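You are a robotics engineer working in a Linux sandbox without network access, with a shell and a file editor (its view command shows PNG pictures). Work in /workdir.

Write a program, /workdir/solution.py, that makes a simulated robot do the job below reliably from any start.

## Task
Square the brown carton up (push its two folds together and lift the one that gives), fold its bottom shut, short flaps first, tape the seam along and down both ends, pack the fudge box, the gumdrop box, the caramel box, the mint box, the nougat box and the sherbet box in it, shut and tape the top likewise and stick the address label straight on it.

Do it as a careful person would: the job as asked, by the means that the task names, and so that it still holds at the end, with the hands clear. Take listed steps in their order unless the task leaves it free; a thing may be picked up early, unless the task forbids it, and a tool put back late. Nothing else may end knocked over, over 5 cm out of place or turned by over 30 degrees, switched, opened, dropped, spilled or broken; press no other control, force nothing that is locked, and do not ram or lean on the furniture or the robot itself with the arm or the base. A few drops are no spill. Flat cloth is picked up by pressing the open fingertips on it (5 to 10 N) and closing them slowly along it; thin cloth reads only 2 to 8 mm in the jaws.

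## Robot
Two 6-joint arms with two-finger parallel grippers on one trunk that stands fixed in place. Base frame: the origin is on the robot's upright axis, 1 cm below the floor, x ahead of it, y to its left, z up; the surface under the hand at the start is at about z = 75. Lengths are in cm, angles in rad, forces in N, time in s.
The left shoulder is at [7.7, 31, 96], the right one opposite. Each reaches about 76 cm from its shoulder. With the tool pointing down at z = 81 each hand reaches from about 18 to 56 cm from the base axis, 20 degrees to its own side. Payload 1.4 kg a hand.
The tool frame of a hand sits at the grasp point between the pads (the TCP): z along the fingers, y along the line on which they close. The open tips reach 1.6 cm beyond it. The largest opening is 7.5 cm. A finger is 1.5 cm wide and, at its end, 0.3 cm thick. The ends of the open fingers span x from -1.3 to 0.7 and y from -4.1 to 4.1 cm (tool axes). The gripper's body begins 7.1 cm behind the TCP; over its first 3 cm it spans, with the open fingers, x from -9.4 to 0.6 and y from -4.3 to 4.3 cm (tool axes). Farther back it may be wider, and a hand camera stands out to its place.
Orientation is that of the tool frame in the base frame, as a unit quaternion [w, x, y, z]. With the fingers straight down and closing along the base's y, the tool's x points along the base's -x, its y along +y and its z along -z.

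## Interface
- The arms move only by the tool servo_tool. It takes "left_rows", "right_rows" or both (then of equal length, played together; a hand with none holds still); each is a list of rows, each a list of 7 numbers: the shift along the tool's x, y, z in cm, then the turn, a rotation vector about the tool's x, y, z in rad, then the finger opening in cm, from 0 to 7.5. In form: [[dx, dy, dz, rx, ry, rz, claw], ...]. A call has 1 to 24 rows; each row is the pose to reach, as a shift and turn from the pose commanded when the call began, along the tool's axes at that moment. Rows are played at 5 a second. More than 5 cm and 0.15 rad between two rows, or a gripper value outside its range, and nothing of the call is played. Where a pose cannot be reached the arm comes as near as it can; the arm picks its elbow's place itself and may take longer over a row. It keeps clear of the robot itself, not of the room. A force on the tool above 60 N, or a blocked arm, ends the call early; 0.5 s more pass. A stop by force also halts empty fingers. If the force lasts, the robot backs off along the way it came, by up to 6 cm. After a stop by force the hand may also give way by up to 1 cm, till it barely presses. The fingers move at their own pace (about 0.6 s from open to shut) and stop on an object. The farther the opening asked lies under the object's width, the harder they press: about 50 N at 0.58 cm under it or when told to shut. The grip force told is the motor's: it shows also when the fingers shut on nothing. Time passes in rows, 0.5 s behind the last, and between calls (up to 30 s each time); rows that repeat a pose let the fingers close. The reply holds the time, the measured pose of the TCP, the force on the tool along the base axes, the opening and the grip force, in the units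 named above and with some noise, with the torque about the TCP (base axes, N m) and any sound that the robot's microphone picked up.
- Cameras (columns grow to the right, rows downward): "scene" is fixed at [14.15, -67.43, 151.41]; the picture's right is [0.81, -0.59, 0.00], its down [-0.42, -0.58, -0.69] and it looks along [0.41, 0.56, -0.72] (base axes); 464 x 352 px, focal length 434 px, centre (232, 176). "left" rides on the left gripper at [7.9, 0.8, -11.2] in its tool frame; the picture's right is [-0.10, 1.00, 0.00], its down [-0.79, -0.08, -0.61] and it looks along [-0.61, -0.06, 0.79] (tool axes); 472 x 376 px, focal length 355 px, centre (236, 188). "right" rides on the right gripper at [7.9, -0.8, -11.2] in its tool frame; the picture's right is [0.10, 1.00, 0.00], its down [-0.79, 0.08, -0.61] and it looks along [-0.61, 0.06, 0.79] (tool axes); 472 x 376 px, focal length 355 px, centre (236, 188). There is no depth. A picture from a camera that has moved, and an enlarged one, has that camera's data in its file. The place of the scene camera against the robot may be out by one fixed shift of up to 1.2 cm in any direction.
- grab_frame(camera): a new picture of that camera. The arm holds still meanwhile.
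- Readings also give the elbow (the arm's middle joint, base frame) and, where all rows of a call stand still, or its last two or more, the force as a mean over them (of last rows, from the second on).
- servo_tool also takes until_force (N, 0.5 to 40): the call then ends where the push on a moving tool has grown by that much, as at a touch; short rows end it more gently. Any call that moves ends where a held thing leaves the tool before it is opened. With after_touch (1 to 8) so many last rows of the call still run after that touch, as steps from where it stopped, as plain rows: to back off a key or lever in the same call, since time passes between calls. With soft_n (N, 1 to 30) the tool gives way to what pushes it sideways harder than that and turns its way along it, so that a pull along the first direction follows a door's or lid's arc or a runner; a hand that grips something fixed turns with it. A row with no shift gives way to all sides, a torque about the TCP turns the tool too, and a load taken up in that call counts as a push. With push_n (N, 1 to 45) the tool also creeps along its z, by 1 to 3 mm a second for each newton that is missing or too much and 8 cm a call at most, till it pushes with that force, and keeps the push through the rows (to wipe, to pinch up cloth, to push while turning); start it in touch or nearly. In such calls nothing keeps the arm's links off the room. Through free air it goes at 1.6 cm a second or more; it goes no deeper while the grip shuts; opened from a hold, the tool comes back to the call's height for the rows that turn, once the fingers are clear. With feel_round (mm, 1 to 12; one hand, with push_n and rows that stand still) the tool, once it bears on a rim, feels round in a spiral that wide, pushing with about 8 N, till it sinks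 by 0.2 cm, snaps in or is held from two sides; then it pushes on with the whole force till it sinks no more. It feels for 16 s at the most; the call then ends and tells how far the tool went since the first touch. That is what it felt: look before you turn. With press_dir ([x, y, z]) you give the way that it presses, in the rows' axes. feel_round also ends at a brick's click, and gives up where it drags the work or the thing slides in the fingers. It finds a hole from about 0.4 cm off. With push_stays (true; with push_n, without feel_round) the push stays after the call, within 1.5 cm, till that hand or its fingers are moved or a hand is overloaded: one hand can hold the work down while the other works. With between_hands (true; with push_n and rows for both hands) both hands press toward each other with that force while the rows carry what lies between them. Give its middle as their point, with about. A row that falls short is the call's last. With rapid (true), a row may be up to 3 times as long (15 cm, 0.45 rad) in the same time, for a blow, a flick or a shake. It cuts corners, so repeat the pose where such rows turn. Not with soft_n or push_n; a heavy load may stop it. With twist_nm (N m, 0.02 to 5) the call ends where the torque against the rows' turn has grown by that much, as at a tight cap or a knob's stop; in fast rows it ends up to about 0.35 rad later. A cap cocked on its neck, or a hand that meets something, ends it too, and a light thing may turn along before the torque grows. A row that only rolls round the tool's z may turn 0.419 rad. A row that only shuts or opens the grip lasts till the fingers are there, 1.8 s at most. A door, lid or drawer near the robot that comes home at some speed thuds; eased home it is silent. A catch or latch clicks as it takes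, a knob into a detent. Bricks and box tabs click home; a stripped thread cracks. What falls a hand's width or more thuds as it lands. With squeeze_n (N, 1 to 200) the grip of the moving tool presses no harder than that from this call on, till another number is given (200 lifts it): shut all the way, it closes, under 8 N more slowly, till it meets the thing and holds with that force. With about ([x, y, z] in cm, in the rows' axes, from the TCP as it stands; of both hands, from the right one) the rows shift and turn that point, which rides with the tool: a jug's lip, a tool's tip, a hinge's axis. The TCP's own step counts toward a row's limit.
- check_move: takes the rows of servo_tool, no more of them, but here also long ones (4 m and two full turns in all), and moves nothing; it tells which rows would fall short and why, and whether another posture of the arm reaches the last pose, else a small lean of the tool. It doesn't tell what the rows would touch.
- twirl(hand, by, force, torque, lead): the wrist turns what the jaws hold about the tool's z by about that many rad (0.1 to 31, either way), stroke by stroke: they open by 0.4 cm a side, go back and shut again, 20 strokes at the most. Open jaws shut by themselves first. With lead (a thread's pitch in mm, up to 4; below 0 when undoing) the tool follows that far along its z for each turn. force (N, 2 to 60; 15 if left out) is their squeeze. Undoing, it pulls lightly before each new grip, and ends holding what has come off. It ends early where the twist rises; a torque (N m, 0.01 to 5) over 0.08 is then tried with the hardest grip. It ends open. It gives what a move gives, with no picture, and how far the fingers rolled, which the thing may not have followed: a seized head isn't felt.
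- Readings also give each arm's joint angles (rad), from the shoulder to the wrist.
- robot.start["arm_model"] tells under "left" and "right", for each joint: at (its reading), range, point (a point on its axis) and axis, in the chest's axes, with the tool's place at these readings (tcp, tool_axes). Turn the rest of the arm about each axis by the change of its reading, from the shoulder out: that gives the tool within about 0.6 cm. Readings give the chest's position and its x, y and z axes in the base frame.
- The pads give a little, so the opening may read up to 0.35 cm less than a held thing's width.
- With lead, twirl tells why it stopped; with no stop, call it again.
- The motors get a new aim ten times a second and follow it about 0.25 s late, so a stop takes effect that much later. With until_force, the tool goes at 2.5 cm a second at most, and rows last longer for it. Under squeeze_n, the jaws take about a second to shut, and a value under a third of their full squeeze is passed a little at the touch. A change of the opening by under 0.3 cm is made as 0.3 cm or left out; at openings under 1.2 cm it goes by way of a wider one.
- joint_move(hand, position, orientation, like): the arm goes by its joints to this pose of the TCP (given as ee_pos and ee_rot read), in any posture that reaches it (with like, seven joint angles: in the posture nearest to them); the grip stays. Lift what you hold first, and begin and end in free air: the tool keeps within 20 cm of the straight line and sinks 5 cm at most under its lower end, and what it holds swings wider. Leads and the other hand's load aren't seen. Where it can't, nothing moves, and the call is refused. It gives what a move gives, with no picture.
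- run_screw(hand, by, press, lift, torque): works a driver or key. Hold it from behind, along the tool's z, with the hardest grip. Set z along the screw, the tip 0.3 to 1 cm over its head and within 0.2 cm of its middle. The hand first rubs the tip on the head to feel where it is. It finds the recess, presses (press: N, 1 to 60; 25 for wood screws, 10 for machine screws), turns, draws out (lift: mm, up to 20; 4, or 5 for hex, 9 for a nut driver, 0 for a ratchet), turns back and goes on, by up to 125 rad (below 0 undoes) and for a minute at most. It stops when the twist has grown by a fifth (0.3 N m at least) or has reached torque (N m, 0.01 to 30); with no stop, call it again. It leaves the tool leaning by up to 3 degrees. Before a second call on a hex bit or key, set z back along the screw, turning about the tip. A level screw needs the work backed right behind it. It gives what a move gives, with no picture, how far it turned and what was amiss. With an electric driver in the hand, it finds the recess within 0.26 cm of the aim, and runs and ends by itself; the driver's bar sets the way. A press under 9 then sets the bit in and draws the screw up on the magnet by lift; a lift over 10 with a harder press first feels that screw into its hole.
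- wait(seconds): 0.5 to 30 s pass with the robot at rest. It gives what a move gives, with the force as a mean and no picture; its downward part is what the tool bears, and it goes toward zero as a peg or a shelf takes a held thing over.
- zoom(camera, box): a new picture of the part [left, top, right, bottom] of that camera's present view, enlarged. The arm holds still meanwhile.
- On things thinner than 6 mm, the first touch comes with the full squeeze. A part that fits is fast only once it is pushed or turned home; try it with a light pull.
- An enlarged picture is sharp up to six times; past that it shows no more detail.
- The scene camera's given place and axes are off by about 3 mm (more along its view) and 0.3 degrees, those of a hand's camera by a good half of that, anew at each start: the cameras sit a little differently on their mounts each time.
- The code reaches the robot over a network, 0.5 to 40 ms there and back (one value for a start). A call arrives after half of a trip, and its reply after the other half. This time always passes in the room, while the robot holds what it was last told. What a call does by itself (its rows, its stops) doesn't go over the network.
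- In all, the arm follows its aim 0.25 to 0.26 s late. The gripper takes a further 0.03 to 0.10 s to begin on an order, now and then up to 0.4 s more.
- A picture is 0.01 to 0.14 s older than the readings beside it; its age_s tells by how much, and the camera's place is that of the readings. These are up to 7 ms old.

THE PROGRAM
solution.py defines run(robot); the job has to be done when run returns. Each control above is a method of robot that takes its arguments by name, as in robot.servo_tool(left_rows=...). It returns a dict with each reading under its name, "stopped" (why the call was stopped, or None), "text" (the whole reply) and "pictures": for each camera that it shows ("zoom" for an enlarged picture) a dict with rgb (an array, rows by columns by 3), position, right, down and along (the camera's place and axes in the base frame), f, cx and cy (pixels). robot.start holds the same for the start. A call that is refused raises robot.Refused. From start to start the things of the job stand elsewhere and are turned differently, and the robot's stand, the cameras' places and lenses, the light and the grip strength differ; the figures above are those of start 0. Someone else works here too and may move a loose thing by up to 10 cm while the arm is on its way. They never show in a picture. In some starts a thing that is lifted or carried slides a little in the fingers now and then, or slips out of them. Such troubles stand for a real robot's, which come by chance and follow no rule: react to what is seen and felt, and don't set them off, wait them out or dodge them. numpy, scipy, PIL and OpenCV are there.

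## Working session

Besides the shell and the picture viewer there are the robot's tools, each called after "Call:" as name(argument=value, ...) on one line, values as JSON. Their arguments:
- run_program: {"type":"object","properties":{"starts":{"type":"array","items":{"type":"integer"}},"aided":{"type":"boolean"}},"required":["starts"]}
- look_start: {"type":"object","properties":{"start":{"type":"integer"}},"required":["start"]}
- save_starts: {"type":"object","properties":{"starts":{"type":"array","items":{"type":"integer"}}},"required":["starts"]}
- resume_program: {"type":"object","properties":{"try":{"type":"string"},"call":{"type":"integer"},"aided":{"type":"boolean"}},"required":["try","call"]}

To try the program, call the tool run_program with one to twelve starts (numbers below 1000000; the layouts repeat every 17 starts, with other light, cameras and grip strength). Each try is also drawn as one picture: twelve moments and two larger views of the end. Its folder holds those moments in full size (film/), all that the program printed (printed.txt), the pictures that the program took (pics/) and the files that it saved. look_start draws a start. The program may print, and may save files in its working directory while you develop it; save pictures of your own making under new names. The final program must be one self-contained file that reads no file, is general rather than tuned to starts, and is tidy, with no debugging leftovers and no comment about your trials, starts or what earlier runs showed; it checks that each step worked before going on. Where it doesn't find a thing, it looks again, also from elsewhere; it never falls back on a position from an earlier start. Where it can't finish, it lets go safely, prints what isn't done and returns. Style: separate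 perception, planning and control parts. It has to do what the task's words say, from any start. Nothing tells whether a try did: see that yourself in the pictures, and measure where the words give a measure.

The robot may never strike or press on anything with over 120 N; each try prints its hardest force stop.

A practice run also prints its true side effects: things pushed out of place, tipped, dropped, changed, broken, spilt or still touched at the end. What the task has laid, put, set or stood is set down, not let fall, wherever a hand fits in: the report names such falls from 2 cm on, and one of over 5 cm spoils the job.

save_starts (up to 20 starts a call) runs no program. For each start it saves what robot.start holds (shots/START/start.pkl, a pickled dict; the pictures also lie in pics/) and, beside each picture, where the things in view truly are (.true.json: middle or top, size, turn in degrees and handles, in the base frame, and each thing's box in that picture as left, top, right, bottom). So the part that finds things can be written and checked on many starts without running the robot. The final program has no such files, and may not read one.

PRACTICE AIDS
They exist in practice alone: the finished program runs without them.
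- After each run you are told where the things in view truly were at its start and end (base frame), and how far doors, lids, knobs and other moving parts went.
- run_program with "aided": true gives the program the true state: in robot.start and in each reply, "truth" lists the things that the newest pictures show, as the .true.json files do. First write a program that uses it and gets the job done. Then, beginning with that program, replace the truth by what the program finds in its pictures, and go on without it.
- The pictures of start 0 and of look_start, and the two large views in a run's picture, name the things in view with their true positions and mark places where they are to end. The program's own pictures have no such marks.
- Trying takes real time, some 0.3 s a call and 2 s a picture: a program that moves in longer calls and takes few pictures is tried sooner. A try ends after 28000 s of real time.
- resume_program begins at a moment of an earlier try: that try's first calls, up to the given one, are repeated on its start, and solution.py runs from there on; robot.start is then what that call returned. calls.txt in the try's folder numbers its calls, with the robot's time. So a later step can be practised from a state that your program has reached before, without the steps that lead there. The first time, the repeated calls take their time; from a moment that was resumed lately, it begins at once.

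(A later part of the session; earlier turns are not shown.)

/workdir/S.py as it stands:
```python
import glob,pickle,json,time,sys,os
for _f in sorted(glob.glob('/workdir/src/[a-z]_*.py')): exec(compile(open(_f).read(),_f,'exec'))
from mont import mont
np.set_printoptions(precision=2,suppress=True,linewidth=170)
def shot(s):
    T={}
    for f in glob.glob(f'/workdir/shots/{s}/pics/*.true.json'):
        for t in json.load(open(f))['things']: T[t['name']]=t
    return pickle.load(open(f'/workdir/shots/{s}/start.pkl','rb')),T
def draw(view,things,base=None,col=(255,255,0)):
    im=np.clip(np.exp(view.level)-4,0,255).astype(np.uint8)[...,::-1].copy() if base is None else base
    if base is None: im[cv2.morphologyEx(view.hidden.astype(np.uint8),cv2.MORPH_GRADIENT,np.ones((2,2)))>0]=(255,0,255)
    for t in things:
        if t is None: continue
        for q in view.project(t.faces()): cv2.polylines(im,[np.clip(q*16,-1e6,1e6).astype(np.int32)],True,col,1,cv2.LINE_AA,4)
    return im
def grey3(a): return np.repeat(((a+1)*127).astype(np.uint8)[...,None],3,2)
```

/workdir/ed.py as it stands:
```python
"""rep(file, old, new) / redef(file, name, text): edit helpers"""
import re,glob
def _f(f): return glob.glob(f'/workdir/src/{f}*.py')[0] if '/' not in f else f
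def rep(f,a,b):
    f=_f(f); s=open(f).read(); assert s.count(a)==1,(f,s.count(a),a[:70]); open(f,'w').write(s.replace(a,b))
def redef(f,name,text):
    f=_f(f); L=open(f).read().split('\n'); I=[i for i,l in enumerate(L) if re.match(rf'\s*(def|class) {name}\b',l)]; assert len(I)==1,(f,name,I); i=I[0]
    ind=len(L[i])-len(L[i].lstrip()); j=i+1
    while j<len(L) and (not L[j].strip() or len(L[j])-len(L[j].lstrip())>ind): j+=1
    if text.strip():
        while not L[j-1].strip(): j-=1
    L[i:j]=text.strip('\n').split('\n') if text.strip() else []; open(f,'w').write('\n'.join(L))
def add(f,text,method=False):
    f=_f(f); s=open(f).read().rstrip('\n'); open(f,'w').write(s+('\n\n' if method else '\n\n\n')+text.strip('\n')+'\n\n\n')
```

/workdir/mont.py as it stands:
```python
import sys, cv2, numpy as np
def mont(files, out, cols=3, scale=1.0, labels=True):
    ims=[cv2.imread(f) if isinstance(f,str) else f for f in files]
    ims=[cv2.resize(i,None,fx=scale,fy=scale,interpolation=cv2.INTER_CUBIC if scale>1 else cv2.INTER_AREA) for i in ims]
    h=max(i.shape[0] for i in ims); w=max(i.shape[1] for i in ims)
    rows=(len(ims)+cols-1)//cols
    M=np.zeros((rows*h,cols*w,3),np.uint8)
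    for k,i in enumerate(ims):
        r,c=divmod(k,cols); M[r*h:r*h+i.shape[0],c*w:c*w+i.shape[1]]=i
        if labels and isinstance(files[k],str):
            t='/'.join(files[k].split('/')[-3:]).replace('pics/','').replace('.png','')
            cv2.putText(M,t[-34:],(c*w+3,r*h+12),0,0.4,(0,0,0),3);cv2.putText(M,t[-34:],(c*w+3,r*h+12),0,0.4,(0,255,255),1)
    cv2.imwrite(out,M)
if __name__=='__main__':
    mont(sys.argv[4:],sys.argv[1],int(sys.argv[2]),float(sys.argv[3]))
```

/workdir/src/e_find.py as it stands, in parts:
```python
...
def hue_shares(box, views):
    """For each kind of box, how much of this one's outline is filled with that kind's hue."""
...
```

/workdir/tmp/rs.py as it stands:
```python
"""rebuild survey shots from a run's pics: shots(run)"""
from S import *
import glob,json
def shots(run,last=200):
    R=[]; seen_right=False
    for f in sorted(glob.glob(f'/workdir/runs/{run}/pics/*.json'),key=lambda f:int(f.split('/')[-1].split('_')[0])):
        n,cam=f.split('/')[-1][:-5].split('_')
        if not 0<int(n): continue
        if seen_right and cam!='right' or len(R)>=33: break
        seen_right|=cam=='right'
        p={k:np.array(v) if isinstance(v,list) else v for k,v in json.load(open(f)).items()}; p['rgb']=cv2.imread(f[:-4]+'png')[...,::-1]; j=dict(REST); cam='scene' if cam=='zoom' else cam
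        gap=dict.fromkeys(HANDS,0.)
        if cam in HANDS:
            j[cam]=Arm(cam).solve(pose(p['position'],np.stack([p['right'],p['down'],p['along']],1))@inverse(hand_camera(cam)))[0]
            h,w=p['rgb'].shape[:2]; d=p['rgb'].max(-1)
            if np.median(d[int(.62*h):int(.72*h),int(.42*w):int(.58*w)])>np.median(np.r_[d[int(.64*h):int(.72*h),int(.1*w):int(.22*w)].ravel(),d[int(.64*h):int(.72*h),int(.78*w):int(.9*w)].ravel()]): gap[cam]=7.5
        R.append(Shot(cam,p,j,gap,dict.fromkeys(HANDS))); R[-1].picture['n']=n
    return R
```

```bash
cd /workdir && ./show hue_shares find_box fit_seed like_hue like_box
```

```text
# e_find.py
def hue_shares(box, views):
    """For each kind of box, how much of this one's outline is filled with that kind's hue."""
    points = apply(box.middle, vec(*grid(*[np.linspace(-0.42, 0.42, count) for count in (10, 7, 4)])) * box.size)
    shares = {}
    for name, (_, hue, _) in BOXES.items():
        seen = [view.sample(np.where(view.hidden, 0, like_hue(view, hue)), pixels) * view.shows(pixels)
                for view in views for pixels in [view.project(points)]]
        shares[name] = np.mean(seen)
    return shares
# e_find.py
def find_box(name, expected, reach, views, others, fallen=False):
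    """The named box within reach of where it is expected. Only one that has fallen may lie on other boxes.

    It is taken to lie flat on the table unless something else fits clearly better.
    """
    size, hue, _ = BOXES[name]
    guesses = around(expected, reach, 1, [0])
    free = distance_to([thing for thing in others if not (fallen and isinstance(thing, Box))], guesses.place + UP) > 1.2
    if not free.any():
        return None
    guesses = replace(guesses, x=guesses.x[free], y=guesses.y[free], yaw=expected.yaw)
    seed, contrast = best_contrast(guesses, views, [like_hue(view, hue) for view in views],
                                   np.vstack([ring(1.3, 2), ring(2.6, 1.5)]), ring(6.5, 2, 16))
    if contrast < 0.1:
        return None
    spread = dict(x=1.2, y=1.2, yaw=50, scale=0.02 if fallen else 0.05)
    lies = [(replace(seed, scale=expected.scale if fallen else 1., shape=tuple(shape)), spread, weight)
            for shape, weight in zip(np.take(size, [(0, 1, 2), (0, 2, 1), (1, 2, 0)]), (1, 0.83, 0.8))]
    if fallen and distance_to(others, seed.place + UP) < 4:
        lies.append((replace(lies[0][0], table=seed.table + 2.5), dict(spread, table=0.8), 0.95))
    fits = [fit_seed(box, leeway, views, lambda view: like_box(view, name, seed.place)) for box, leeway, _ in lies]
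    return fits[np.argmax([score * weight for (_, score), (_, _, weight) in zip(fits, lies)])][0]
# e_find.py
def fit_seed(seed, spread, views, likeness):
    """Fit a roughly found thing; gives it and its score, or None if the pictures do not bear it out."""
    sightings = [Sighting(view, likeness(view)) for view in best_views(seed, views)]
    if not sightings:
        return None, 0
    thing, score = search(seed, spread, sightings)
    thing = refine(thing, {name: 3 if name == 'yaw' else sigma / 3 for name, sigma in spread.items()}, sightings)
    if np.median([agreement(thing, sighting)[0] for sighting in sightings]) < 0.7:
        return None, 0
    return thing, score
# e_find.py
def like_hue(view, hue, least=0.3, tolerance=22):
    """From 0 to 1. Before the carton an orange has to be deep, as its brown is a pale orange."""
    off = np.abs(wrap(np.degrees(np.arctan2(view.tint[..., 1], view.tint[..., 0])) - hue))
    near_brown = view.may_be_carton & (like_tint(view, view.brown, 0.11, deepest=1.6) > 0)
    return ramp(off, tolerance + 7, tolerance - 7) * ramp(norm(view.tint), 0.4 * least, 1.6 * least) * ~near_brown
# e_find.py
def like_box(view, name, place):
    """Likeness to the box's two colours or, less so, to its white; the print on it is filled in. Glare tells nothing."""
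    _, hue, band_hue = BOXES[name]
    ground = np.where(view.hidden, view.table_light, view.light)
    table_light = np.percentile(view.sample(ground, view.project(place + ring(7.5, 0, 24))), 60)
    white = np.maximum(0.7 * ramp(view.light - table_light, 0.03, 0.13), 0.5 * (view.light > GLARE)) * (norm(view.tint) < 0.25)
    likeness = np.maximum.reduce([like_hue(view, hue), like_hue(view, band_hue), white])
    size = int(0.5 * view.focal / norm(place_of(view.frame) - place)) * 2 + 1
    return 2 * cv2.morphologyEx(likeness, cv2.MORPH_CLOSE, cv2.getStructuringElement(cv2.MORPH_ELLIPSE, (size, size))) - 1
```

```bash
cd /workdir && ./show stick_label Labeller look_at_laid_label plan_hold 2>&1 | head -260
```

```text
# j_job.py
    def stick_label(self):
        hands = self.hands
        self.eyes.look_at_carton()
        self.eyes.look_at_label()
        try:
            planned, pick, put, pin = plan_labelling(hands.arm, self.place)
        except NoWay:
            self.set_on_spot(self.top_spot.moved_to(self.top_spot.frame @ shift(-4)))
            raise
        self.take_label(pick)
        goal = self.moved_with_carton(planned)
        label, pinch = self.lay_label(goal, righted(hands.arm['right'], put, planned, goal))
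        self.hold_down('left', fingertip_at(label.point(LABEL_PIN, 0, label.height), pin), 8, 0, 4)
        hands.gap['right'], hands.pinching['right'] = 1.4, False
        tools = [blend(pinch, pose(place_of(pinch), put[:3, :3]), part) for part in (0, 0, 0, 0.6, 1, 1)]
        hands.move(right=pose(label.way([0, 0, 0, -2, -4, -4], 0, [1.3, 1.5, 1.5, 1.8, 2.5, 5])) @ tools, step=0.5)
        self.lift_off('left', 4)
        self.clear_hands()
        return self.eyes.look_at_laid_label(label)
# j_job.py
class Labeller(Erector):
    """Sticks the label on the carton's top. Its glue takes only where it is pressed."""
    DAB = 8

    def take_label(self, pick):
        hands, label = self.hands, self.place.label
        hands.grip(right=4)
        hands.travel('right', pose(label.way(-4.5, 0, 0)) @ pick, self.room())
        if not self.eyes.still_there(self.eyes.close_up(place_of(label.face), 30), label, lambda view: like_paper(view, label)):
            raise Trouble('the label has been moved')
        for pinch in pose(label.way([0, -0.4, -0.8], 0, 0)) @ pick:
            hands.move(right=pinch, step=1)
            hands.pinch('right')
            hands.wait(0.5)
            if hands.opening('right') < 0.2:
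                return hands.move(right=peeling(label, pinch, [2, 4, 6, 9.5]), step=0.6)
            hands.grip(right=4)
        raise Trouble('the fingers catch on the label feeder')

    def bring_label(self, tools):
        """To the first of these poses. It would cling to an opened finger, so it stays pinched even after trouble."""
        room = self.room().plus(self.place.carton.blocks(), spare=5)
        try:
            self.give_way('left', tools)
            self.hands.travel('right', tools[0], room, step=3)
        except Trouble:
            self.hands.travel('left', ASIDE['left'], self.room())
            self.hands.travel('right', tools[0], room, step=3)

    def lay_label(self, goal, put):
        """Unroll it from its far end; gives it as it lies, and the pinch.

        It is looked at just before its middle touches and sticks, and laid anew if it is askew.
        """
        hands, tilt = self.hands, np.degrees(np.arccos(abs(put[2, 1])))
        touching = (LABEL_FREE - Label.LENGTH / 2) * sin(tilt)
        heights = [8.5, *np.linspace(6.2, touching + 0.8, 5)]
        self.bring_label(peeling(goal, put, [heights[0] + 2, *heights, 0]))
        for tries_left in (3, 2, 1, 0):
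            hands.move(right=peeling(goal, put, heights), step=0.6)
            label = goal
            with contextlib.suppress(Trouble):
                label = self.eyes.look_at_laid_label(replace(goal, height=goal.height + 0.5, bent=tilt))
            if label.is_near(goal, 1, 2.5) or not tries_left:
                break
            hands.move(right=peeling(goal, put, heights[::-1]), step=0.6)
            put = righted(hands.arm['right'], put, label, goal)
        hands.move(right=peeling(goal, put, 1), step=0.6)
        return goal.moved_to(label.frame), put

    def moved_with_carton(self, goal):
        """The label's goal, followed up if the arm has brushed the carton on its way to the feeder."""
        before = self.place.carton
        with contextlib.suppress(Trouble):
            if not self.eyes.look_at_carton(['left']).is_near(before, 0.8, 2.5):
                return goal.moved_to(self.place.carton.frame @ inverse(before.frame) @ goal.frame)
        self.place.carton = before
        return goal

    def stick_label(self):
        hands = self.hands
        self.eyes.look_at_carton()
        self.eyes.look_at_label()
        try:
            planned, pick, put, pin = plan_labelling(hands.arm, self.place)
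        except NoWay:
            self.set_on_spot(self.top_spot.moved_to(self.top_spot.frame @ shift(-4)))
            raise
        self.take_label(pick)
        goal = self.moved_with_carton(planned)
        label, pinch = self.lay_label(goal, righted(hands.arm['right'], put, planned, goal))
        self.hold_down('left', fingertip_at(label.point(LABEL_PIN, 0, label.height), pin), 8, 0, 4)
        hands.gap['right'], hands.pinching['right'] = 1.4, False
        tools = [blend(pinch, pose(place_of(pinch), put[:3, :3]), part) for part in (0, 0, 0, 0.6, 1, 1)]
        hands.move(right=pose(label.way([0, 0, 0, -2, -4, -4], 0, [1.3, 1.5, 1.5, 1.8, 2.5, 5])) @ tools, step=0.5)
        self.lift_off('left', 4)
        self.clear_hands()
        return self.eyes.look_at_laid_label(label)

    def steady_carton(self, hand, others):
        """Hold it by a corner, out of the way of the other hand's poses: on a slippery table, dabs would make it creep."""
        arms, carton = self.hands.arm, self.place.carton
        corner = carton.point(SIDE[hand] * (carton.length / 2 - 1.5), -6, carton.top)
        with contextlib.suppress(NoWay):
            hold = plan_hold(arms[hand], corner, replace(self.room(carton), balls=arms[OTHER[hand]].swept(others)), 11, 4)
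            self.hold_down(hand, hold, 11, 0, 4)

    def press_label_on(self, label):
        """Dab it all over, away from where it already sticks and from its middle line outward; strokes would drag the carton."""
        hands = self.hands
        hand, tool = plan_dabbing(hands.arm, self.place, label, self.DAB)
        tools = np.concatenate([fingertip_at(label.point(way * np.linspace(5.1, -5.1, 10), across, label.height), tool)
                                for across, way in zip((0, 1.1, 2.2, 3.2, -1.1, -2.2, -3.2), itertools.cycle((1, -1)))])
        above, pressed = shift(z=2) @ tools, hands.pressing(hand, tools, -self.DAB * UP)
        self.clear_hands()
        self.steady_carton(OTHER[hand], [*above[::3], *pressed[::3]])
        hands.grip(**{hand: 0})
        hands.travel(hand, fingertip_at(label.point(LABEL_PIN, 0, label.height + 4), tool), self.room())
        hands.move(**{hand: np.stack([above, tools, pressed, pressed, pressed, tools, above], 1)}, step=1.4)
        hands.draw_back(hand, 4, UP)
        self.lift_off(OTHER[hand], 4)

    def label(self):
        label = self.persist(self.stick_label)
        on_carton = inverse(self.place.carton.frame) @ label.frame
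        for _ in range(2):
            self.persist(lambda: self.press_label_on(label))
            carton, dabbed = self.eyes.look_at_carton(label=label), label
            label = self.eyes.look_at_laid_label(label.moved_to(carton.frame @ on_carton))
            if label.is_near(dabbed, 1.5, 8):
                break
        if abs(wrap(label.yaw - carton.yaw, 180)) > 6:
            raise Trouble('the label is askew')
# i_eyes.py
    def look_at_laid_label(self, expected):
        middle, views = place_of(expected.face), []
        for _ in range(2):
            views += self.glance('left', middle, (19, 34), views, steepness=25)
            label = find_laid_label(expected, views + [self.close_up(middle, 26)])
            if label:
                return label
        raise Trouble('the label is not on the carton')
# f_planning.py
def plan_hold(arm, point, room, force, height, least=0.):
    """The pose in which a shut fingertip presses down on the point, after it has come down from the height."""
    return plan_touch(arm, [pose(point), pose(point + height * UP)], room, -force * UP, least=least)[0]
```

```bash
cd /workdir && cat tmp/v3.py && grep -n "BOXES = \|PLAINEST_FIRST" -A8 src/c_things.py | head -40 && grep -n "find_box" src/*.py && ./show find_things look_at_box best_contrast
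```

```text
from S import *
import glob,sys,pickle
from multiprocessing import Pool
def one(f):
    try: d=restore(f)
    except Exception: return
    if d['name']!='look_at_box' or d['r'] is None: return
    n=d['a'][0]; b=d['r']; views=[d['cal'].view(s).beside(d['before'].carton) for s in d['shots']]
    t=d['truth'].get(n+' box'); err=norm(place_of(b.middle)-apply(d['G'],t['centre'])) if t else -1
    s=hue_shares(b,views); o=max((k for k in s if k!=n),key=s.get)
    return n,s[n],o,s[o],err,f[5:]
if __name__=='__main__':
    fs=sorted(glob.glob('runs/130_start*/look*.pkl')+glob.glob('runs/129_start*/look*.pkl')+glob.glob('runs/126_start*/look*.pkl'))
    R=[r for r in Pool(2).map(one,fs,20) if r]
    for n in BOXES:
        v=sorted([r for r in R if r[0]==n],key=lambda r:r[1]/(r[3]+1e-4)); print(n,len(v),'median own %.2f other %.2f'%(np.median([r[1] for r in v]),np.median([r[3] for r in v])),'min own %.3f'%min(r[1] for r in v if r[4]<2))
        for r in v[:5]: print('    %.3f %s %.3f err %.1f %s'%r[1:])
182:BOXES = {'fudge': ((8.0, 5.2, 3.4), 55, -55), 'gumdrop': ((7.8, 5.0, 2.8), RED, -88),
183-         'caramel': ((7.5, 5.0, 3.25), -51, -127), 'mint': ((7.05, 4.55, 2.2), -128, RED),
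184-         'nougat': ((8.0, 4.45, 2.8), 128, RED), 'sherbet': ((7.25, 4.8, 3.0), -85, -85)}
185:PLAINEST_FIRST = ('fudge', 'nougat', 'sherbet', 'caramel', 'mint', 'gumdrop')   # whose hue is on no other box
186-
187-
188-@dataclass(frozen=True)
189-class Gun(Thing):
190-    """The tape gun on its side. Its own frame is at the handle's end, in the middle of the tape's width."""
191-    HALF_WIDTH, TAPE_WIDTH = 2.9, 4.8
192-    ROLLER, ROLLER_RADIUS = np.array([29.45, -3.3, 0]), 1.25
193-    ROLL = np.array([19.2, 2.5, 0])
src/e_find.py:145:def find_box(name, expected, reach, views, others, fallen=False):
src/i_eyes.py:128:            box = find_box(name, Box(x + 5, y + 25, table, 0), 36, views, place.things())
src/i_eyes.py:188:        found = find_box(name, expected, 11, [view.beside(carton) for view in views], packed, fallen=True)
src/i_eyes.py:199:            place.boxes[name] = inside or self.look_for(box, lambda reach, views: find_box(name, box, reach, views, others, fallen),
# i_eyes.py
    def find_things(self, views):
        """Look for what is not found yet; gives the names of what is still missing."""
        place, (x, y, table) = self.place, self.place.carton.place
        place.gun = place.gun or find_gun(Gun(x - 13, y - 40, table, 0), 21, 60, views)
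        place.label = place.label or find_label(Label(x + 20, y - 28, table, 0), 18, views)
        for name in sorted(set(BOXES) - set(place.boxes), key=PLAINEST_FIRST.index):
            box = find_box(name, Box(x + 5, y + 25, table, 0), 36, views, place.things())
            if box:
                place.boxes[name] = box
        found = {'tape gun': place.gun, 'label': place.label, **dict.fromkeys(BOXES), **place.boxes}
        return [name for name, thing in found.items() if not thing]
# i_eyes.py
    def look_at_box(self, name):
        """If it is not found, it will next be looked for on another part of the table."""
        place, box = self.place, self.place.boxes[name]
        if box.table > place.table + 1.5:
            box = self.lose(replace(box, table=place.table))
        fallen, others = box in self.fallen, place.things(place.boxes[name])
        inside = fallen and place.carton.other_end_shut and norm(box.place - place.carton.place) < 18 and self.look_into_carton(name)
        try:
            place.boxes[name] = inside or self.look_for(box, lambda reach, views: find_box(name, box, reach, views, others, fallen),
                                                        HANDS if box.y < 5 else ('left', 'left'), 0)
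        except Trouble:
            place.boxes[name] = self.lose(replace(box, x=50, y=next(self.table_parts)))
            raise
        return place.boxes[name]
# e_find.py
def best_contrast(guesses, views, images, inside, outside):
    """The guess for which the images, over all views, are highest at `inside` against `outside`."""
    points = apply(guesses.frame, np.vstack([inside, outside])).astype(np.float32)
    total, count = np.zeros((2, len(points)))
    for view, image in zip(views, images):
        pixels = view.project(points)
        values = np.where(view.shows(pixels), view.sample(np.where(view.hidden, np.nan, image), pixels), np.nan)
        steps = np.clip(values[:, :len(inside)] - values[:, len(inside):], -1, 1)
        total, count = total + np.nansum(steps, 1), count + np.isfinite(steps).sum(1)
    contrast = total / (count + 0.25 * len(inside) * np.sqrt(len(views)))
    best = (contrast * np.sqrt(count)).argmax()
    return guesses.moved_to(guesses.frame[best]), contrast[best]
```

```bash
cd /workdir && ./show hold_down persist plan_labelling clear_hands lift_off find_laid_label fingertip_at
```

```text
# j_job.py
    def hold_down(self, hand, tool, force, gap, height):
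        """Come down from the height, and keep pressing at this pose."""
        hands = self.hands
        hands.grip(**{hand: gap})
        hands.travel(hand, shift(z=height) @ tool, self.room())
        hands.move(**{hand: shift(z=height - 0.5) @ tool})
        tool = pose(place_of(tool - hands.tool(hand)) * [1, 1, 0]) @ tool
        hands.holding_down[hand] = True
        hands.move(**{hand: [hands.pressing(hand, shift(z=part * height) @ tool, -share * force * UP)
                             for part, share in ((0.5, 0), (0, 0.4), (0, 1))]}, step=1)
# j_job.py
    def persist(self, act):
        """The same for an action that checks itself; gives its result."""
        results = []
        self.until(lambda: results, lambda: results.append(act()))
        return results[0]
# g_plans.py
def plan_labelling(arms, place):
    """The label as it is to lie beside the seam, the right hand's pinch at the feeder and there, and the left one's pin."""
    label, carton = place.label, place.carton
    tilt, slant, flip, turn, half = grid([20, 25, 30, 35], np.arange(-60, 61, 7.5), [0, 180], [0, 180], [-1, 1])
    x, y, _ = carton.point(0, half * 0.23 * carton.width, 0).T
    goals = Label(x, y, place.table, carton.yaw + turn, height=carton.top)
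    picks, puts = label_pinch(label.face, tilt, slant, flip), label_pinch(goals.face, tilt, slant, flip)
    paths = [np.stack([pose(lying.way(along, 0, up)) @ pinch for along, up in ((-4.5, 0), (0, 0), (2, 8), (-4, 5))], 1)
             for lying, pinch in ((label, picks), (goals, shift(z=0.8) @ puts))]
    rooms = room_of(place, label).plus(label.blocks()[:1]), room_of(place)
    comfort = np.minimum(*(rate_paths(arms['right'], path, room, 0) for path, room in zip(paths, rooms)))
    merit = np.minimum(comfort, 0.15) - 0.006 * tilt - 0.002 * np.abs(slant)
    for spare, best in itertools.product((4, 2, 0), np.argsort(-merit)[:np.isfinite(merit).sum()]):
        middles, radii = arms['right'].swept(paths[1][best, [0, 1, 3]], 2)
        room = replace(room_of(place), balls=(middles, radii + spare * np.minimum(radii / 2, 1)))
        with contextlib.suppress(NoWay):
            pin = plan_hold(arms['left'], apply(goals.face[best], LABEL_PIN * X), room, 8, 4)
            return goals.moved_to(goals.frame[best]), picks[best], puts[best], pin
    raise NoWay('there is no way to bring the label onto the carton')
# j_job.py
    def clear_hands(self):
        for hand in HANDS:
            self.hands.travel(hand, REST[hand], self.room())
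# j_job.py
    def lift_off(self, hand, height):
        """Stop holding something down."""
        hands, tool = self.hands, self.hands.tool(hand)
        if hands.holding_down[hand]:
            hands.move(**{hand: tool}, step=2)
            hands.draw_back(hand, height, UP - 0.4 * tool[:3, 2])
            hands.holding_down[hand] = False
# e_find.py
def find_laid_label(expected, views):
    return fit_seed(expected, dict(x=1.2, y=1.2, yaw=6, bent=0.1 + expected.bent / 3), views,
                    lambda view: like_paper(view, expected))[0]
# b_arm.py
def fingertip_at(point, attitude):
    """Tool pose that has the fingertip at the point."""
    return pose(point, attitude[..., :3, :3]) @ pose(-FINGERTIP)
```

```bash
cd /workdir && export PYTHONPATH=$PYTHONPATH:.:tmp OMP_NUM_THREADS=1 OPENBLAS_NUM_THREADS=1 && cp -r src tmp/src_130 && python - <<'E'
from ed import *
rep('e_', '''def find_box(name, expected, reach, views, others, fallen=False):
    """The named box within reach of where it is expected. Only one that has fallen may lie on other boxes.
''', '''def has_its_colours(name, box, views):
    """Bright light makes orange look yellow, so the sherbet box is known by having no other hue."""
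    shares = hue_shares(box, views)
    return shares.pop(name) > (3.3 if name == 'sherbet' else 0.35) * max(shares.values())


def find_box(name, expected, reach, views, others, fallen=False):
    """The named box within reach of where it is expected; boxes that only look like it are passed over."""
    for _ in range(3):
        box = likeliest_box(name, expected, reach, views, others, fallen)
        if not box or fallen or has_its_colours(name, box, views):
            return box
        others = [*others, box]
    return None


def likeliest_box(name, expected, reach, views, others, fallen):
    """The box that shows most of the named one's hue. Only one that has fallen may lie on other boxes.
''')
E
./build; grep -n "survey" src/*.py | head; ./show survey look_for; ls runs/130_start250 | head -40; cat tmp/S.py | head -60
```

```text
src/i_eyes.py:74:    def survey(self):
src/j_job.py:96:    def survey(self):
src/j_job.py:97:        self.eyes.survey()
src/j_job.py:1134:        return [('look over the table', self.survey),
src/z_dev.py:68:def _surveyed(s,r):
src/z_dev.py:71:_wrap(Eyes,'survey',_surveyed)
# i_eyes.py
    def survey(self):
        """Calibrate the arms and cameras on the flat carton, then find everything else."""
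        hands, place, calibration = self.hands, self.place, self.calibration
        for hand in HANDS:
            hands.travel(hand, REST[hand], Room(84))
        hands.grip(left=0, right=0)
        carton = self.find_carton_roughly()
        room = Room(carton.table + 7, (Block(shift(carton.x + 54, 0, 100), vec(30, 100, 60)),))
        width, height = self.overview.size
        shots = [self.shoot('scene', [left * width, top * height, (left + 0.6) * width, (top + 0.6) * height])
                 for left, top in zip(*grid([0, 0.4], [0, 0.4]))]
        sides = []
        for hand in HANDS:
            side = SIDE[hand]
            corners = [(17, 10), (17, -10), (-17, 10), (-17, -10), (17, 10), (17, -10), (-10, 0), (10, 0), (0, 0)]
            shots += self.tour(hand, [carton.point(side * along, across, 0) for along, across in corners], (25, 45), room)
            beside = [(-7, 30), (8, 28), (20, 18), (-2, 42), (14, 40)]
            hands.grip(**{hand: OPEN})
            sides += self.tour(hand, [carton.place + [ahead, -side * out, 0] for ahead, out in beside], (33, 48), room)
            hands.travel(hand, REST[hand], room)
        place.carton, miss = calibration.fit(shots, carton)
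        if miss > 0.25:
            raise Trouble('the cameras do not agree on where the carton lies')
        hands.arm = {hand: calibration.arm(hand) for hand in HANDS}
        views = [calibration.view(shot).beside(place.carton) for shot in shots + sides]
        front = find_edge(place.carton.place + 6 * Y, 180, -np.arange(16, 45, 0.7), 40, views)
        place.board = Board(front.x, front.y, front.table, front.yaw + 180)
        for ahead, out in ((0, 30), (20, 25), (-10, 40), (10, 50)):
            missing = self.find_things(views)
            for hand in {'left' if name in BOXES else 'right' for name in missing}:
                targets = [carton.place + [ahead + step, -SIDE[hand] * out, 0] for step in (-8, 8)]
                views += [calibration.view(shot).beside(place.carton) for shot in self.tour(hand, targets, (30, 55), room)]
            if not missing:
                return self.find_edges(views)
        raise Trouble('not found: ' + ', '.join(missing))
# j_job.py
    def survey(self):
        self.eyes.survey()
        self.spot, self.top_spot = (plan_closing_spot(self.hands.arm, self.place, upright) for upright in (False, True))
        self.packing_spot = plan_packing_spot(self.hands.arm, self.place)
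# i_eyes.py
    def look_for(self, thing, find, hands, height):
        """Find a thing again from two sides. If it is not where it was, search farther afield, with idle arms out of the way."""
        middle, views = thing.faces().reshape(-1, 3).mean(0), []
        for reach, distances in ((4, (18, 30)), (13, (28, 45)), (26, (38, 58)))[thing in self.fallen:]:
            for hand in HANDS:
                if reach > 10 and hand not in hands and not self.hands.busy(hand):
                    self.hands.travel(hand, REST[hand], room_of(self.place))
            for hand in hands:
                views += self.glance(hand, middle, np.add(distances, height), views, steepness=30)
            found = find(reach, [view.beside(self.place.carton) for view in views + [self.close_up(middle, 20 + height + 2 * reach)]])
            if found:
                return found
        raise Trouble(f'the {type(thing).__name__.lower()} is not to be seen')
calls.txt
dbg0599.png
dbg0601.png
dbg0615.png
dbg0633.png
dbg1306.png
dbg1308.png
dbg1322.png
dbg1340.png
dbg1497.png
film
film.png
log.txt
look0076.pkl
look0081.pkl
look0096.pkl
look0137.pkl
look0175.pkl
look0211.pkl
look0246.pkl
look0263.pkl
look0302.pkl
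look0307.pkl
look0319.pkl
look0344.pkl
look0365.pkl
look0384.pkl
look0400.pkl
look0415.pkl
look0438.pkl
look0451.pkl
look0467.pkl
look0478.pkl
look0493.pkl
look0511.pkl
look0525.pkl
look0539.pkl
look0553.pkl
look0567.pkl
look0581.pklcat: tmp/S.py: No such file or directory
```

```bash
cd /workdir && export PYTHONPATH=$PYTHONPATH:.:tmp OMP_NUM_THREADS=1 OPENBLAS_NUM_THREADS=1 && time python tmp/v3.py
```

```text
fudge 82 median own 0.36 other 0.04 min own 0.146
    0.351 sherbet 0.114 err 2.9 129_start229/look0185.pkl
    0.285 caramel 0.070 err 0.4 129_start239/look0640.pkl
    0.350 caramel 0.082 err 0.4 126_start222/look1034.pkl
    0.392 sherbet 0.080 err 2.6 129_start229/look0180.pkl
    0.255 caramel 0.046 err 0.2 129_start233/look0773.pkl
gumdrop 69 median own 0.40 other 0.06 min own 0.146
    0.146 sherbet 0.205 err 2.0 130_start250/look0859.pkl
    0.259 caramel 0.150 err 0.6 130_start250/look0778.pkl
    0.263 caramel 0.148 err 0.6 130_start250/look0795.pkl
    0.274 caramel 0.141 err 0.6 130_start250/look0811.pkl
    0.279 caramel 0.136 err 0.6 130_start250/look0827.pkl
caramel 84 median own 0.62 other 0.13 min own 0.187
    0.056 mint 0.218 err 26.7 130_start250/look0971.pkl
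    0.269 sherbet 0.571 err 1.3 130_start250/look0937.pkl
    0.304 sherbet 0.549 err 0.6 130_start250/look0948.pkl
    0.294 sherbet 0.497 err 0.6 130_start250/look0953.pkl
    0.242 sherbet 0.363 err 0.7 130_start250/look0922.pkl
mint 75 median own 0.44 other 0.16 min own 0.242
    0.256 gumdrop 0.183 err 0.6 130_start250/look1039.pkl
    0.301 gumdrop 0.179 err 0.1 126_start228/look0865.pkl
    0.379 gumdrop 0.220 err 0.4 129_start232/look0823.pkl
    0.429 gumdrop 0.238 err 0.3 126_start226/look0705.pkl
    0.242 gumdrop 0.133 err 0.3 126_start217/look0761.pkl
nougat 113 median own 0.57 other 0.05 min own 0.258
    0.405 gumdrop 0.122 err 0.2 129_start238/look0191.pkl
    0.343 gumdrop 0.078 err 0.4 130_start250/look0096.pkl
    0.548 gumdrop 0.104 err 0.4 130_start248/look0277.pkl
    0.284 gumdrop 0.053 err 0.6 130_start250/look1047.pkl
    0.271 gumdrop 0.050 err 0.4 126_start222/look0149.pkl
sherbet 88 median own 0.40 other 0.01 min own 0.157
    0.504 caramel 0.456 err 9.3 130_start244/look0239.pkl
    0.680 caramel 0.441 err 15.3 130_start250/look0246.pkl
    0.657 caramel 0.330 err 15.6 130_start250/look0263.pkl
    0.382 caramel 0.177 err 7.6 130_start250/look1089.pkl
    0.407 caramel 0.075 err 0.1 129_start239/look0220.pkl
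real	0m51.130s
user	1m36.229s
sys	0m4.242s
```

```bash
cd /workdir && sed -n 30,100p src/z_dev.py; cat S.py | head -40; grep -l "find_things" tmp/*.py | head; ls runs/130_start250 | grep -v look
```

```text
        for e,s in (('bottom',-1),('top',1)):
            t=g(f'{w} {e} flap')
            if t: p=c+[0,0,s*(4.7 if x else 5.07)]; P+=[p,p+8*s*d]; Q+=[t['pivot'],np.array(t['pivot'])+8*np.array(t['axis'])]
    if len(P)<3: return None
    P,Q=np.array(P,float),np.array(Q,float); R=Rotation.align_vectors(Q-Q.mean(0),P-P.mean(0))[0].as_matrix()
    true_carton.R=R
    return Q.mean(0)-R@P.mean(0),wrap(bearing(R[:,0])+90,180)-90,np.degrees(np.arccos(min(1,abs(R[2,2])))),A
def tc(tag=''):
    t=true_carton(SPY.fresh)
    if t is None: return tag+' (no truth)'
    m,yaw,tilt,A=t; m=apply(JOB.dev['G'],m); end='t' if JOB.place.carton.other_end_shut else 'b'
    return f"{tag} T({m[0]:.1f},{m[1]:.1f},{yaw+bearing(JOB.dev['G'][:3,0]):.0f}) t{tilt:.0f} c{A.get('rw',A.get('lw',0)):.0f} "+' '.join(f'{k}{v:.0f}' for k,v in sorted(A.items()) if k[1]!='w' and abs(v)>1.5 and (k[1]==end or abs(v-90)>4))
def dbg(tag='',size=50,at=None):
    v=JOB.eyes.close_up(JOB.place.carton.point(0,0,12) if at is None else at,size); cv2.imwrite(f'dbg{SPY.n:04d}.png',np.clip(np.exp(v.level)-4,0,255).astype(np.uint8)[...,::-1] if 'zoom' not in SPY.last['pictures'] else SPY.last['pictures']['zoom']['rgb'][...,::-1])
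    if tag!='': print('  ',SPY.n,tc(str(tag)))
def lag(tag='',hs=HANDS):
    h=JOB.hands; R=JOB.place.carton.frame[:3,:3]; F=lambda v,n=1:' '.join(f'{x:.{n}f}' for x in v)
    print('  ',SPY.n,tag,*[f"| {k[0]} tip {F(apply(inverse(JOB.place.carton.frame),h.fingertip(k)))} lag {F((apply(h.order[k],FINGERTIP)-apply(h.read_pose(k),FINGERTIP))@R)} F {F(np.array(h.reading[k+'_contact_force'])@R,0)} g{h.opening(k):.1f}/{h.reading[k+'_finger_force']:.0f}" for k in hs])
def _wrap(cls,name,after):
    f=getattr(cls,name)
    def g(s,*a,**k):
        r=f(s,*a,**k); after(s,r,*a); return r
    setattr(cls,name,g)
def _seen(s,c,*a):
    if CFG.get('v',1) and 'G' in JOB.dev: print(f"  {SPY.n} see({c.x:.1f},{c.y:.1f},{c.yaw:.0f}) c{c.corner:.0f} "+' '.join(f'{n}{getattr(c,n):.0f}' for n in FLAPS if abs(getattr(c,n))>1.5),tc('|'))
_wrap(Eyes,'look_at_carton',_seen)
SHOTS=[]
_wrap(Eyes,'shoot',lambda s,r,*a:SHOTS.append(r))
def _logged(name):
    f=getattr(Eyes,name)
    def g(s,*a,**k):
        import copy
        del SHOTS[:]; before=copy.deepcopy(s.place); r=None
        try: r=f(s,*a,**k); return r
        finally:
            if SPY: save(f'look{SPY.n:04d}.pkl',dict(name=name,before=before,a=a,k=k,shots=SHOTS,r=r,truth=SPY.fresh,cal=s.calibration,G=JOB.dev.get('G')))
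    setattr(Eyes,name,g)
for _n in ('look_at_carton','look_at_box','look_at_gun','look_at_label','look_at_laid_label','look_at_tape','look_at_roller'): _logged(_n)
def _surveyed(s,r):
    t=SPY.truth.get('brown carton'); c=s.place.carton; JOB.dev['gun0']=SPY.truth.get('red tape gun')
    if t: m=apply(pose(t['centre'])@rot_z(t['yaw']),[8.5,0,0]); m[2]=t['foot_top_z'][0]; JOB.dev['G']=c.frame@inverse(pose(m)@rot_z(t['yaw']))
_wrap(Eyes,'survey',_surveyed)
class _P(pickle.Pickler):
    def persistent_id(s,o):
        if isinstance(o,Spy): return 'SPY'
        if isinstance(o,type) and globals().get(o.__name__) is o: return o.__name__
class _U(pickle.Unpickler):
    def persistent_load(s,p): return globals()[p]
def save(name,o): _P(open(name,'wb')).dump(o)
def restore(name): return _U(open(name,'rb')).load()
SPY=None
import builtins
def print(*a,**k):
    if SPY is None or CFG.get('loud') or str(a[0]).startswith(('FAILED','Trying','END','no mark')): builtins.print(*([f'{SPY.n}'] if SPY and str(a[0]).startswith('Trying') else []),*a,**k)
    if SPY is not None: builtins.print(*a,**k,file=open('log.txt','a'))
def summary():
    T=SPY.truth; J=JOB; dbg('',40); t=true_carton(SPY.fresh) or true_carton(T); l=T['address label']; g=T.get('red tape gun'); g0=J.dev.get('gun0')
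    print('END',tc(),'label',np.round(apply(inverse(pose(t[0])@rot_z(t[1])),l['centre']),1),'%.1f'%wrap(l['yaw']+90-t[1],180),l['foot_top_z'],'gun',g0 and (np.subtract(g['centre'],g0['centre']).round(1),g['yaw']-g0['yaw']))
def gun_in_hand(tag):
    J=JOB; h=J.hands; dbg('',50,h.tool('right')[:3,3]-8*UP); t=SPY.fresh.get('red tape gun')
    if t and 'handles' in t:
        F=inverse(h.tool('right')@inverse(J.grasp))@J.dev['G']; print('  ',SPY.n,tag,'gun centre',(apply(F,t['centre'])-[15.35,1.69,0]).round(1),'handle',apply(F,t['handles'][0]).round(1),'roller',J.roller().round(1),tc())
def _around(cls,name,before=None,after=None):
    f=getattr(cls,name)
    def g(s,*a,**k):
        on=SPY is not None and 'G' in JOB.dev
        if on and before: before(s,*a)
        r=f(s,*a,**k)
        if on and after: after(s,r,*a)
        return r
    setattr(cls,name,g)
import glob,pickle,json,time,sys,os
for _f in sorted(glob.glob('/workdir/src/[a-z]_*.py')): exec(compile(open(_f).read(),_f,'exec'))
from mont import mont
np.set_printoptions(precision=2,suppress=True,linewidth=170)
def shot(s):
    T={}
    for f in glob.glob(f'/workdir/shots/{s}/pics/*.true.json'):
        for t in json.load(open(f))['things']: T[t['name']]=t
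    return pickle.load(open(f'/workdir/shots/{s}/start.pkl','rb')),T
def draw(view,things,base=None,col=(255,255,0)):
    im=np.clip(np.exp(view.level)-4,0,255).astype(np.uint8)[...,::-1].copy() if base is None else base
    if base is None: im[cv2.morphologyEx(view.hidden.astype(np.uint8),cv2.MORPH_GRADIENT,np.ones((2,2)))>0]=(255,0,255)
    for t in things:
        if t is None: continue
        for q in view.project(t.faces()): cv2.polylines(im,[np.clip(q*16,-1e6,1e6).astype(np.int32)],True,col,1,cv2.LINE_AA,4)
    return im
def grey3(a): return np.repeat(((a+1)*127).astype(np.uint8)[...,None],3,2)
tmp/final_124.py
tmp/sol_prev.py
tmp/sr.py
calls.txt
dbg0599.png
dbg0601.png
dbg0615.png
dbg0633.png
dbg1306.png
dbg1308.png
dbg1322.png
dbg1340.png
dbg1497.png
film
film.png
log.txt
mark0.json
mark0.pkl
mark1.json
mark1.pkl
mark10.json
mark10.pkl
mark11.json
mark11.pkl
mark12.json
mark12.pkl
mark13.json
mark13.pkl
mark14.json
mark14.pkl
mark15.json
mark15.pkl
mark16.json
mark16.pkl
mark17.json
mark17.pkl
mark18.json
mark18.pkl
mark19.json
mark19.pkl
mark2.json
mark2.pkl
mark20.json
mark20.pkl
mark21.json
mark21.pkl
mark22.json
mark22.pkl
mark3.json
mark3.pkl
mark4.json
mark4.pkl
mark5.json
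mark5.pkl
mark6.json
mark6.pkl
mark7.json
mark7.pkl
mark8.json
mark8.pkl
mark9.json
mark9.pkl
pics
plays.pkl
printed.txt
solution.py
```

```bash
cd /workdir && cat tmp/sr.py
```

```text
"""regression of the survey's box search over saved runs"""
from S import *
import S,sys,glob,time
from rs import shots
from multiprocessing import Pool
def one(run):
    try: job=restore(f'runs/{run}/mark0.pkl')[0]
    except Exception as e: return run,'nomark'
    P=job.place; cal=job.eyes.calibration; old=dict(P.boxes); P.boxes.clear()
    last=int(open(f'runs/{run}/log.txt').read().split('#0')[1].split('@')[1].split()[0])
    views=[cal.view(s).beside(P.carton) for s in shots(run,last)]
    if not views: return run,'nopics'
    miss=job.eyes.find_things(views)
    return run,miss,{n:(round(float(norm(b.place-old[n].place)),1),round(float(wrap(b.yaw-old[n].yaw,180))),b.size.round(1).tolist()) for n,b in P.boxes.items() if norm(b.place-old[n].place)>0.6 or abs(wrap(b.yaw-old[n].yaw,180))>6 or b.size[2]>b.size[1]}
runs={}
for f in sorted(glob.glob('runs/09[2-9]*/mark0.pkl')+glob.glob('runs/1*/mark0.pkl')): r=f.split('/')[1]; runs[r.split('_')[1]]=r
with Pool(2) as p: R=p.map(one,list(runs.values()),1)
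print(len(R)); [print(r) for r in R if r[1] or r[2]]
```

```bash
cd /workdir && export PYTHONPATH=$PYTHONPATH:.:tmp OMP_NUM_THREADS=1 OPENBLAS_NUM_THREADS=1 && sed -e "s#glob.glob('runs/09\[2-9\]\*/mark0.pkl')+glob.glob('runs/1\*/mark0.pkl')#glob.glob('runs/12[69]*/mark0.pkl')+glob.glob('runs/130*/mark0.pkl')#" tmp/sr.py > tmp/sr2.py && time timeout 550 python tmp/sr2.py
```

```text
33
('126_start206', [], {'fudge': (0.9, -39, [7.5, 4.9, 3.2])})
('130_start244', [], {'sherbet': (13.1, -84, [6.9, 4.5, 2.8])})
('130_start245', [], {'fudge': (0.2, 14, [7.3, 3.1, 4.8]), 'gumdrop': (1.9, -1, [8.2, 5.3, 2.9])})
('130_start246', ['sherbet'], {})
('130_start247', [], {'sherbet': (13.1, -86, [7.6, 5.0, 3.1])})
('130_start250', [], {'sherbet': (15.2, -3, [7.3, 4.8, 3.0])})
real	6m6.235s
user	11m29.824s
sys	0m14.793s
```

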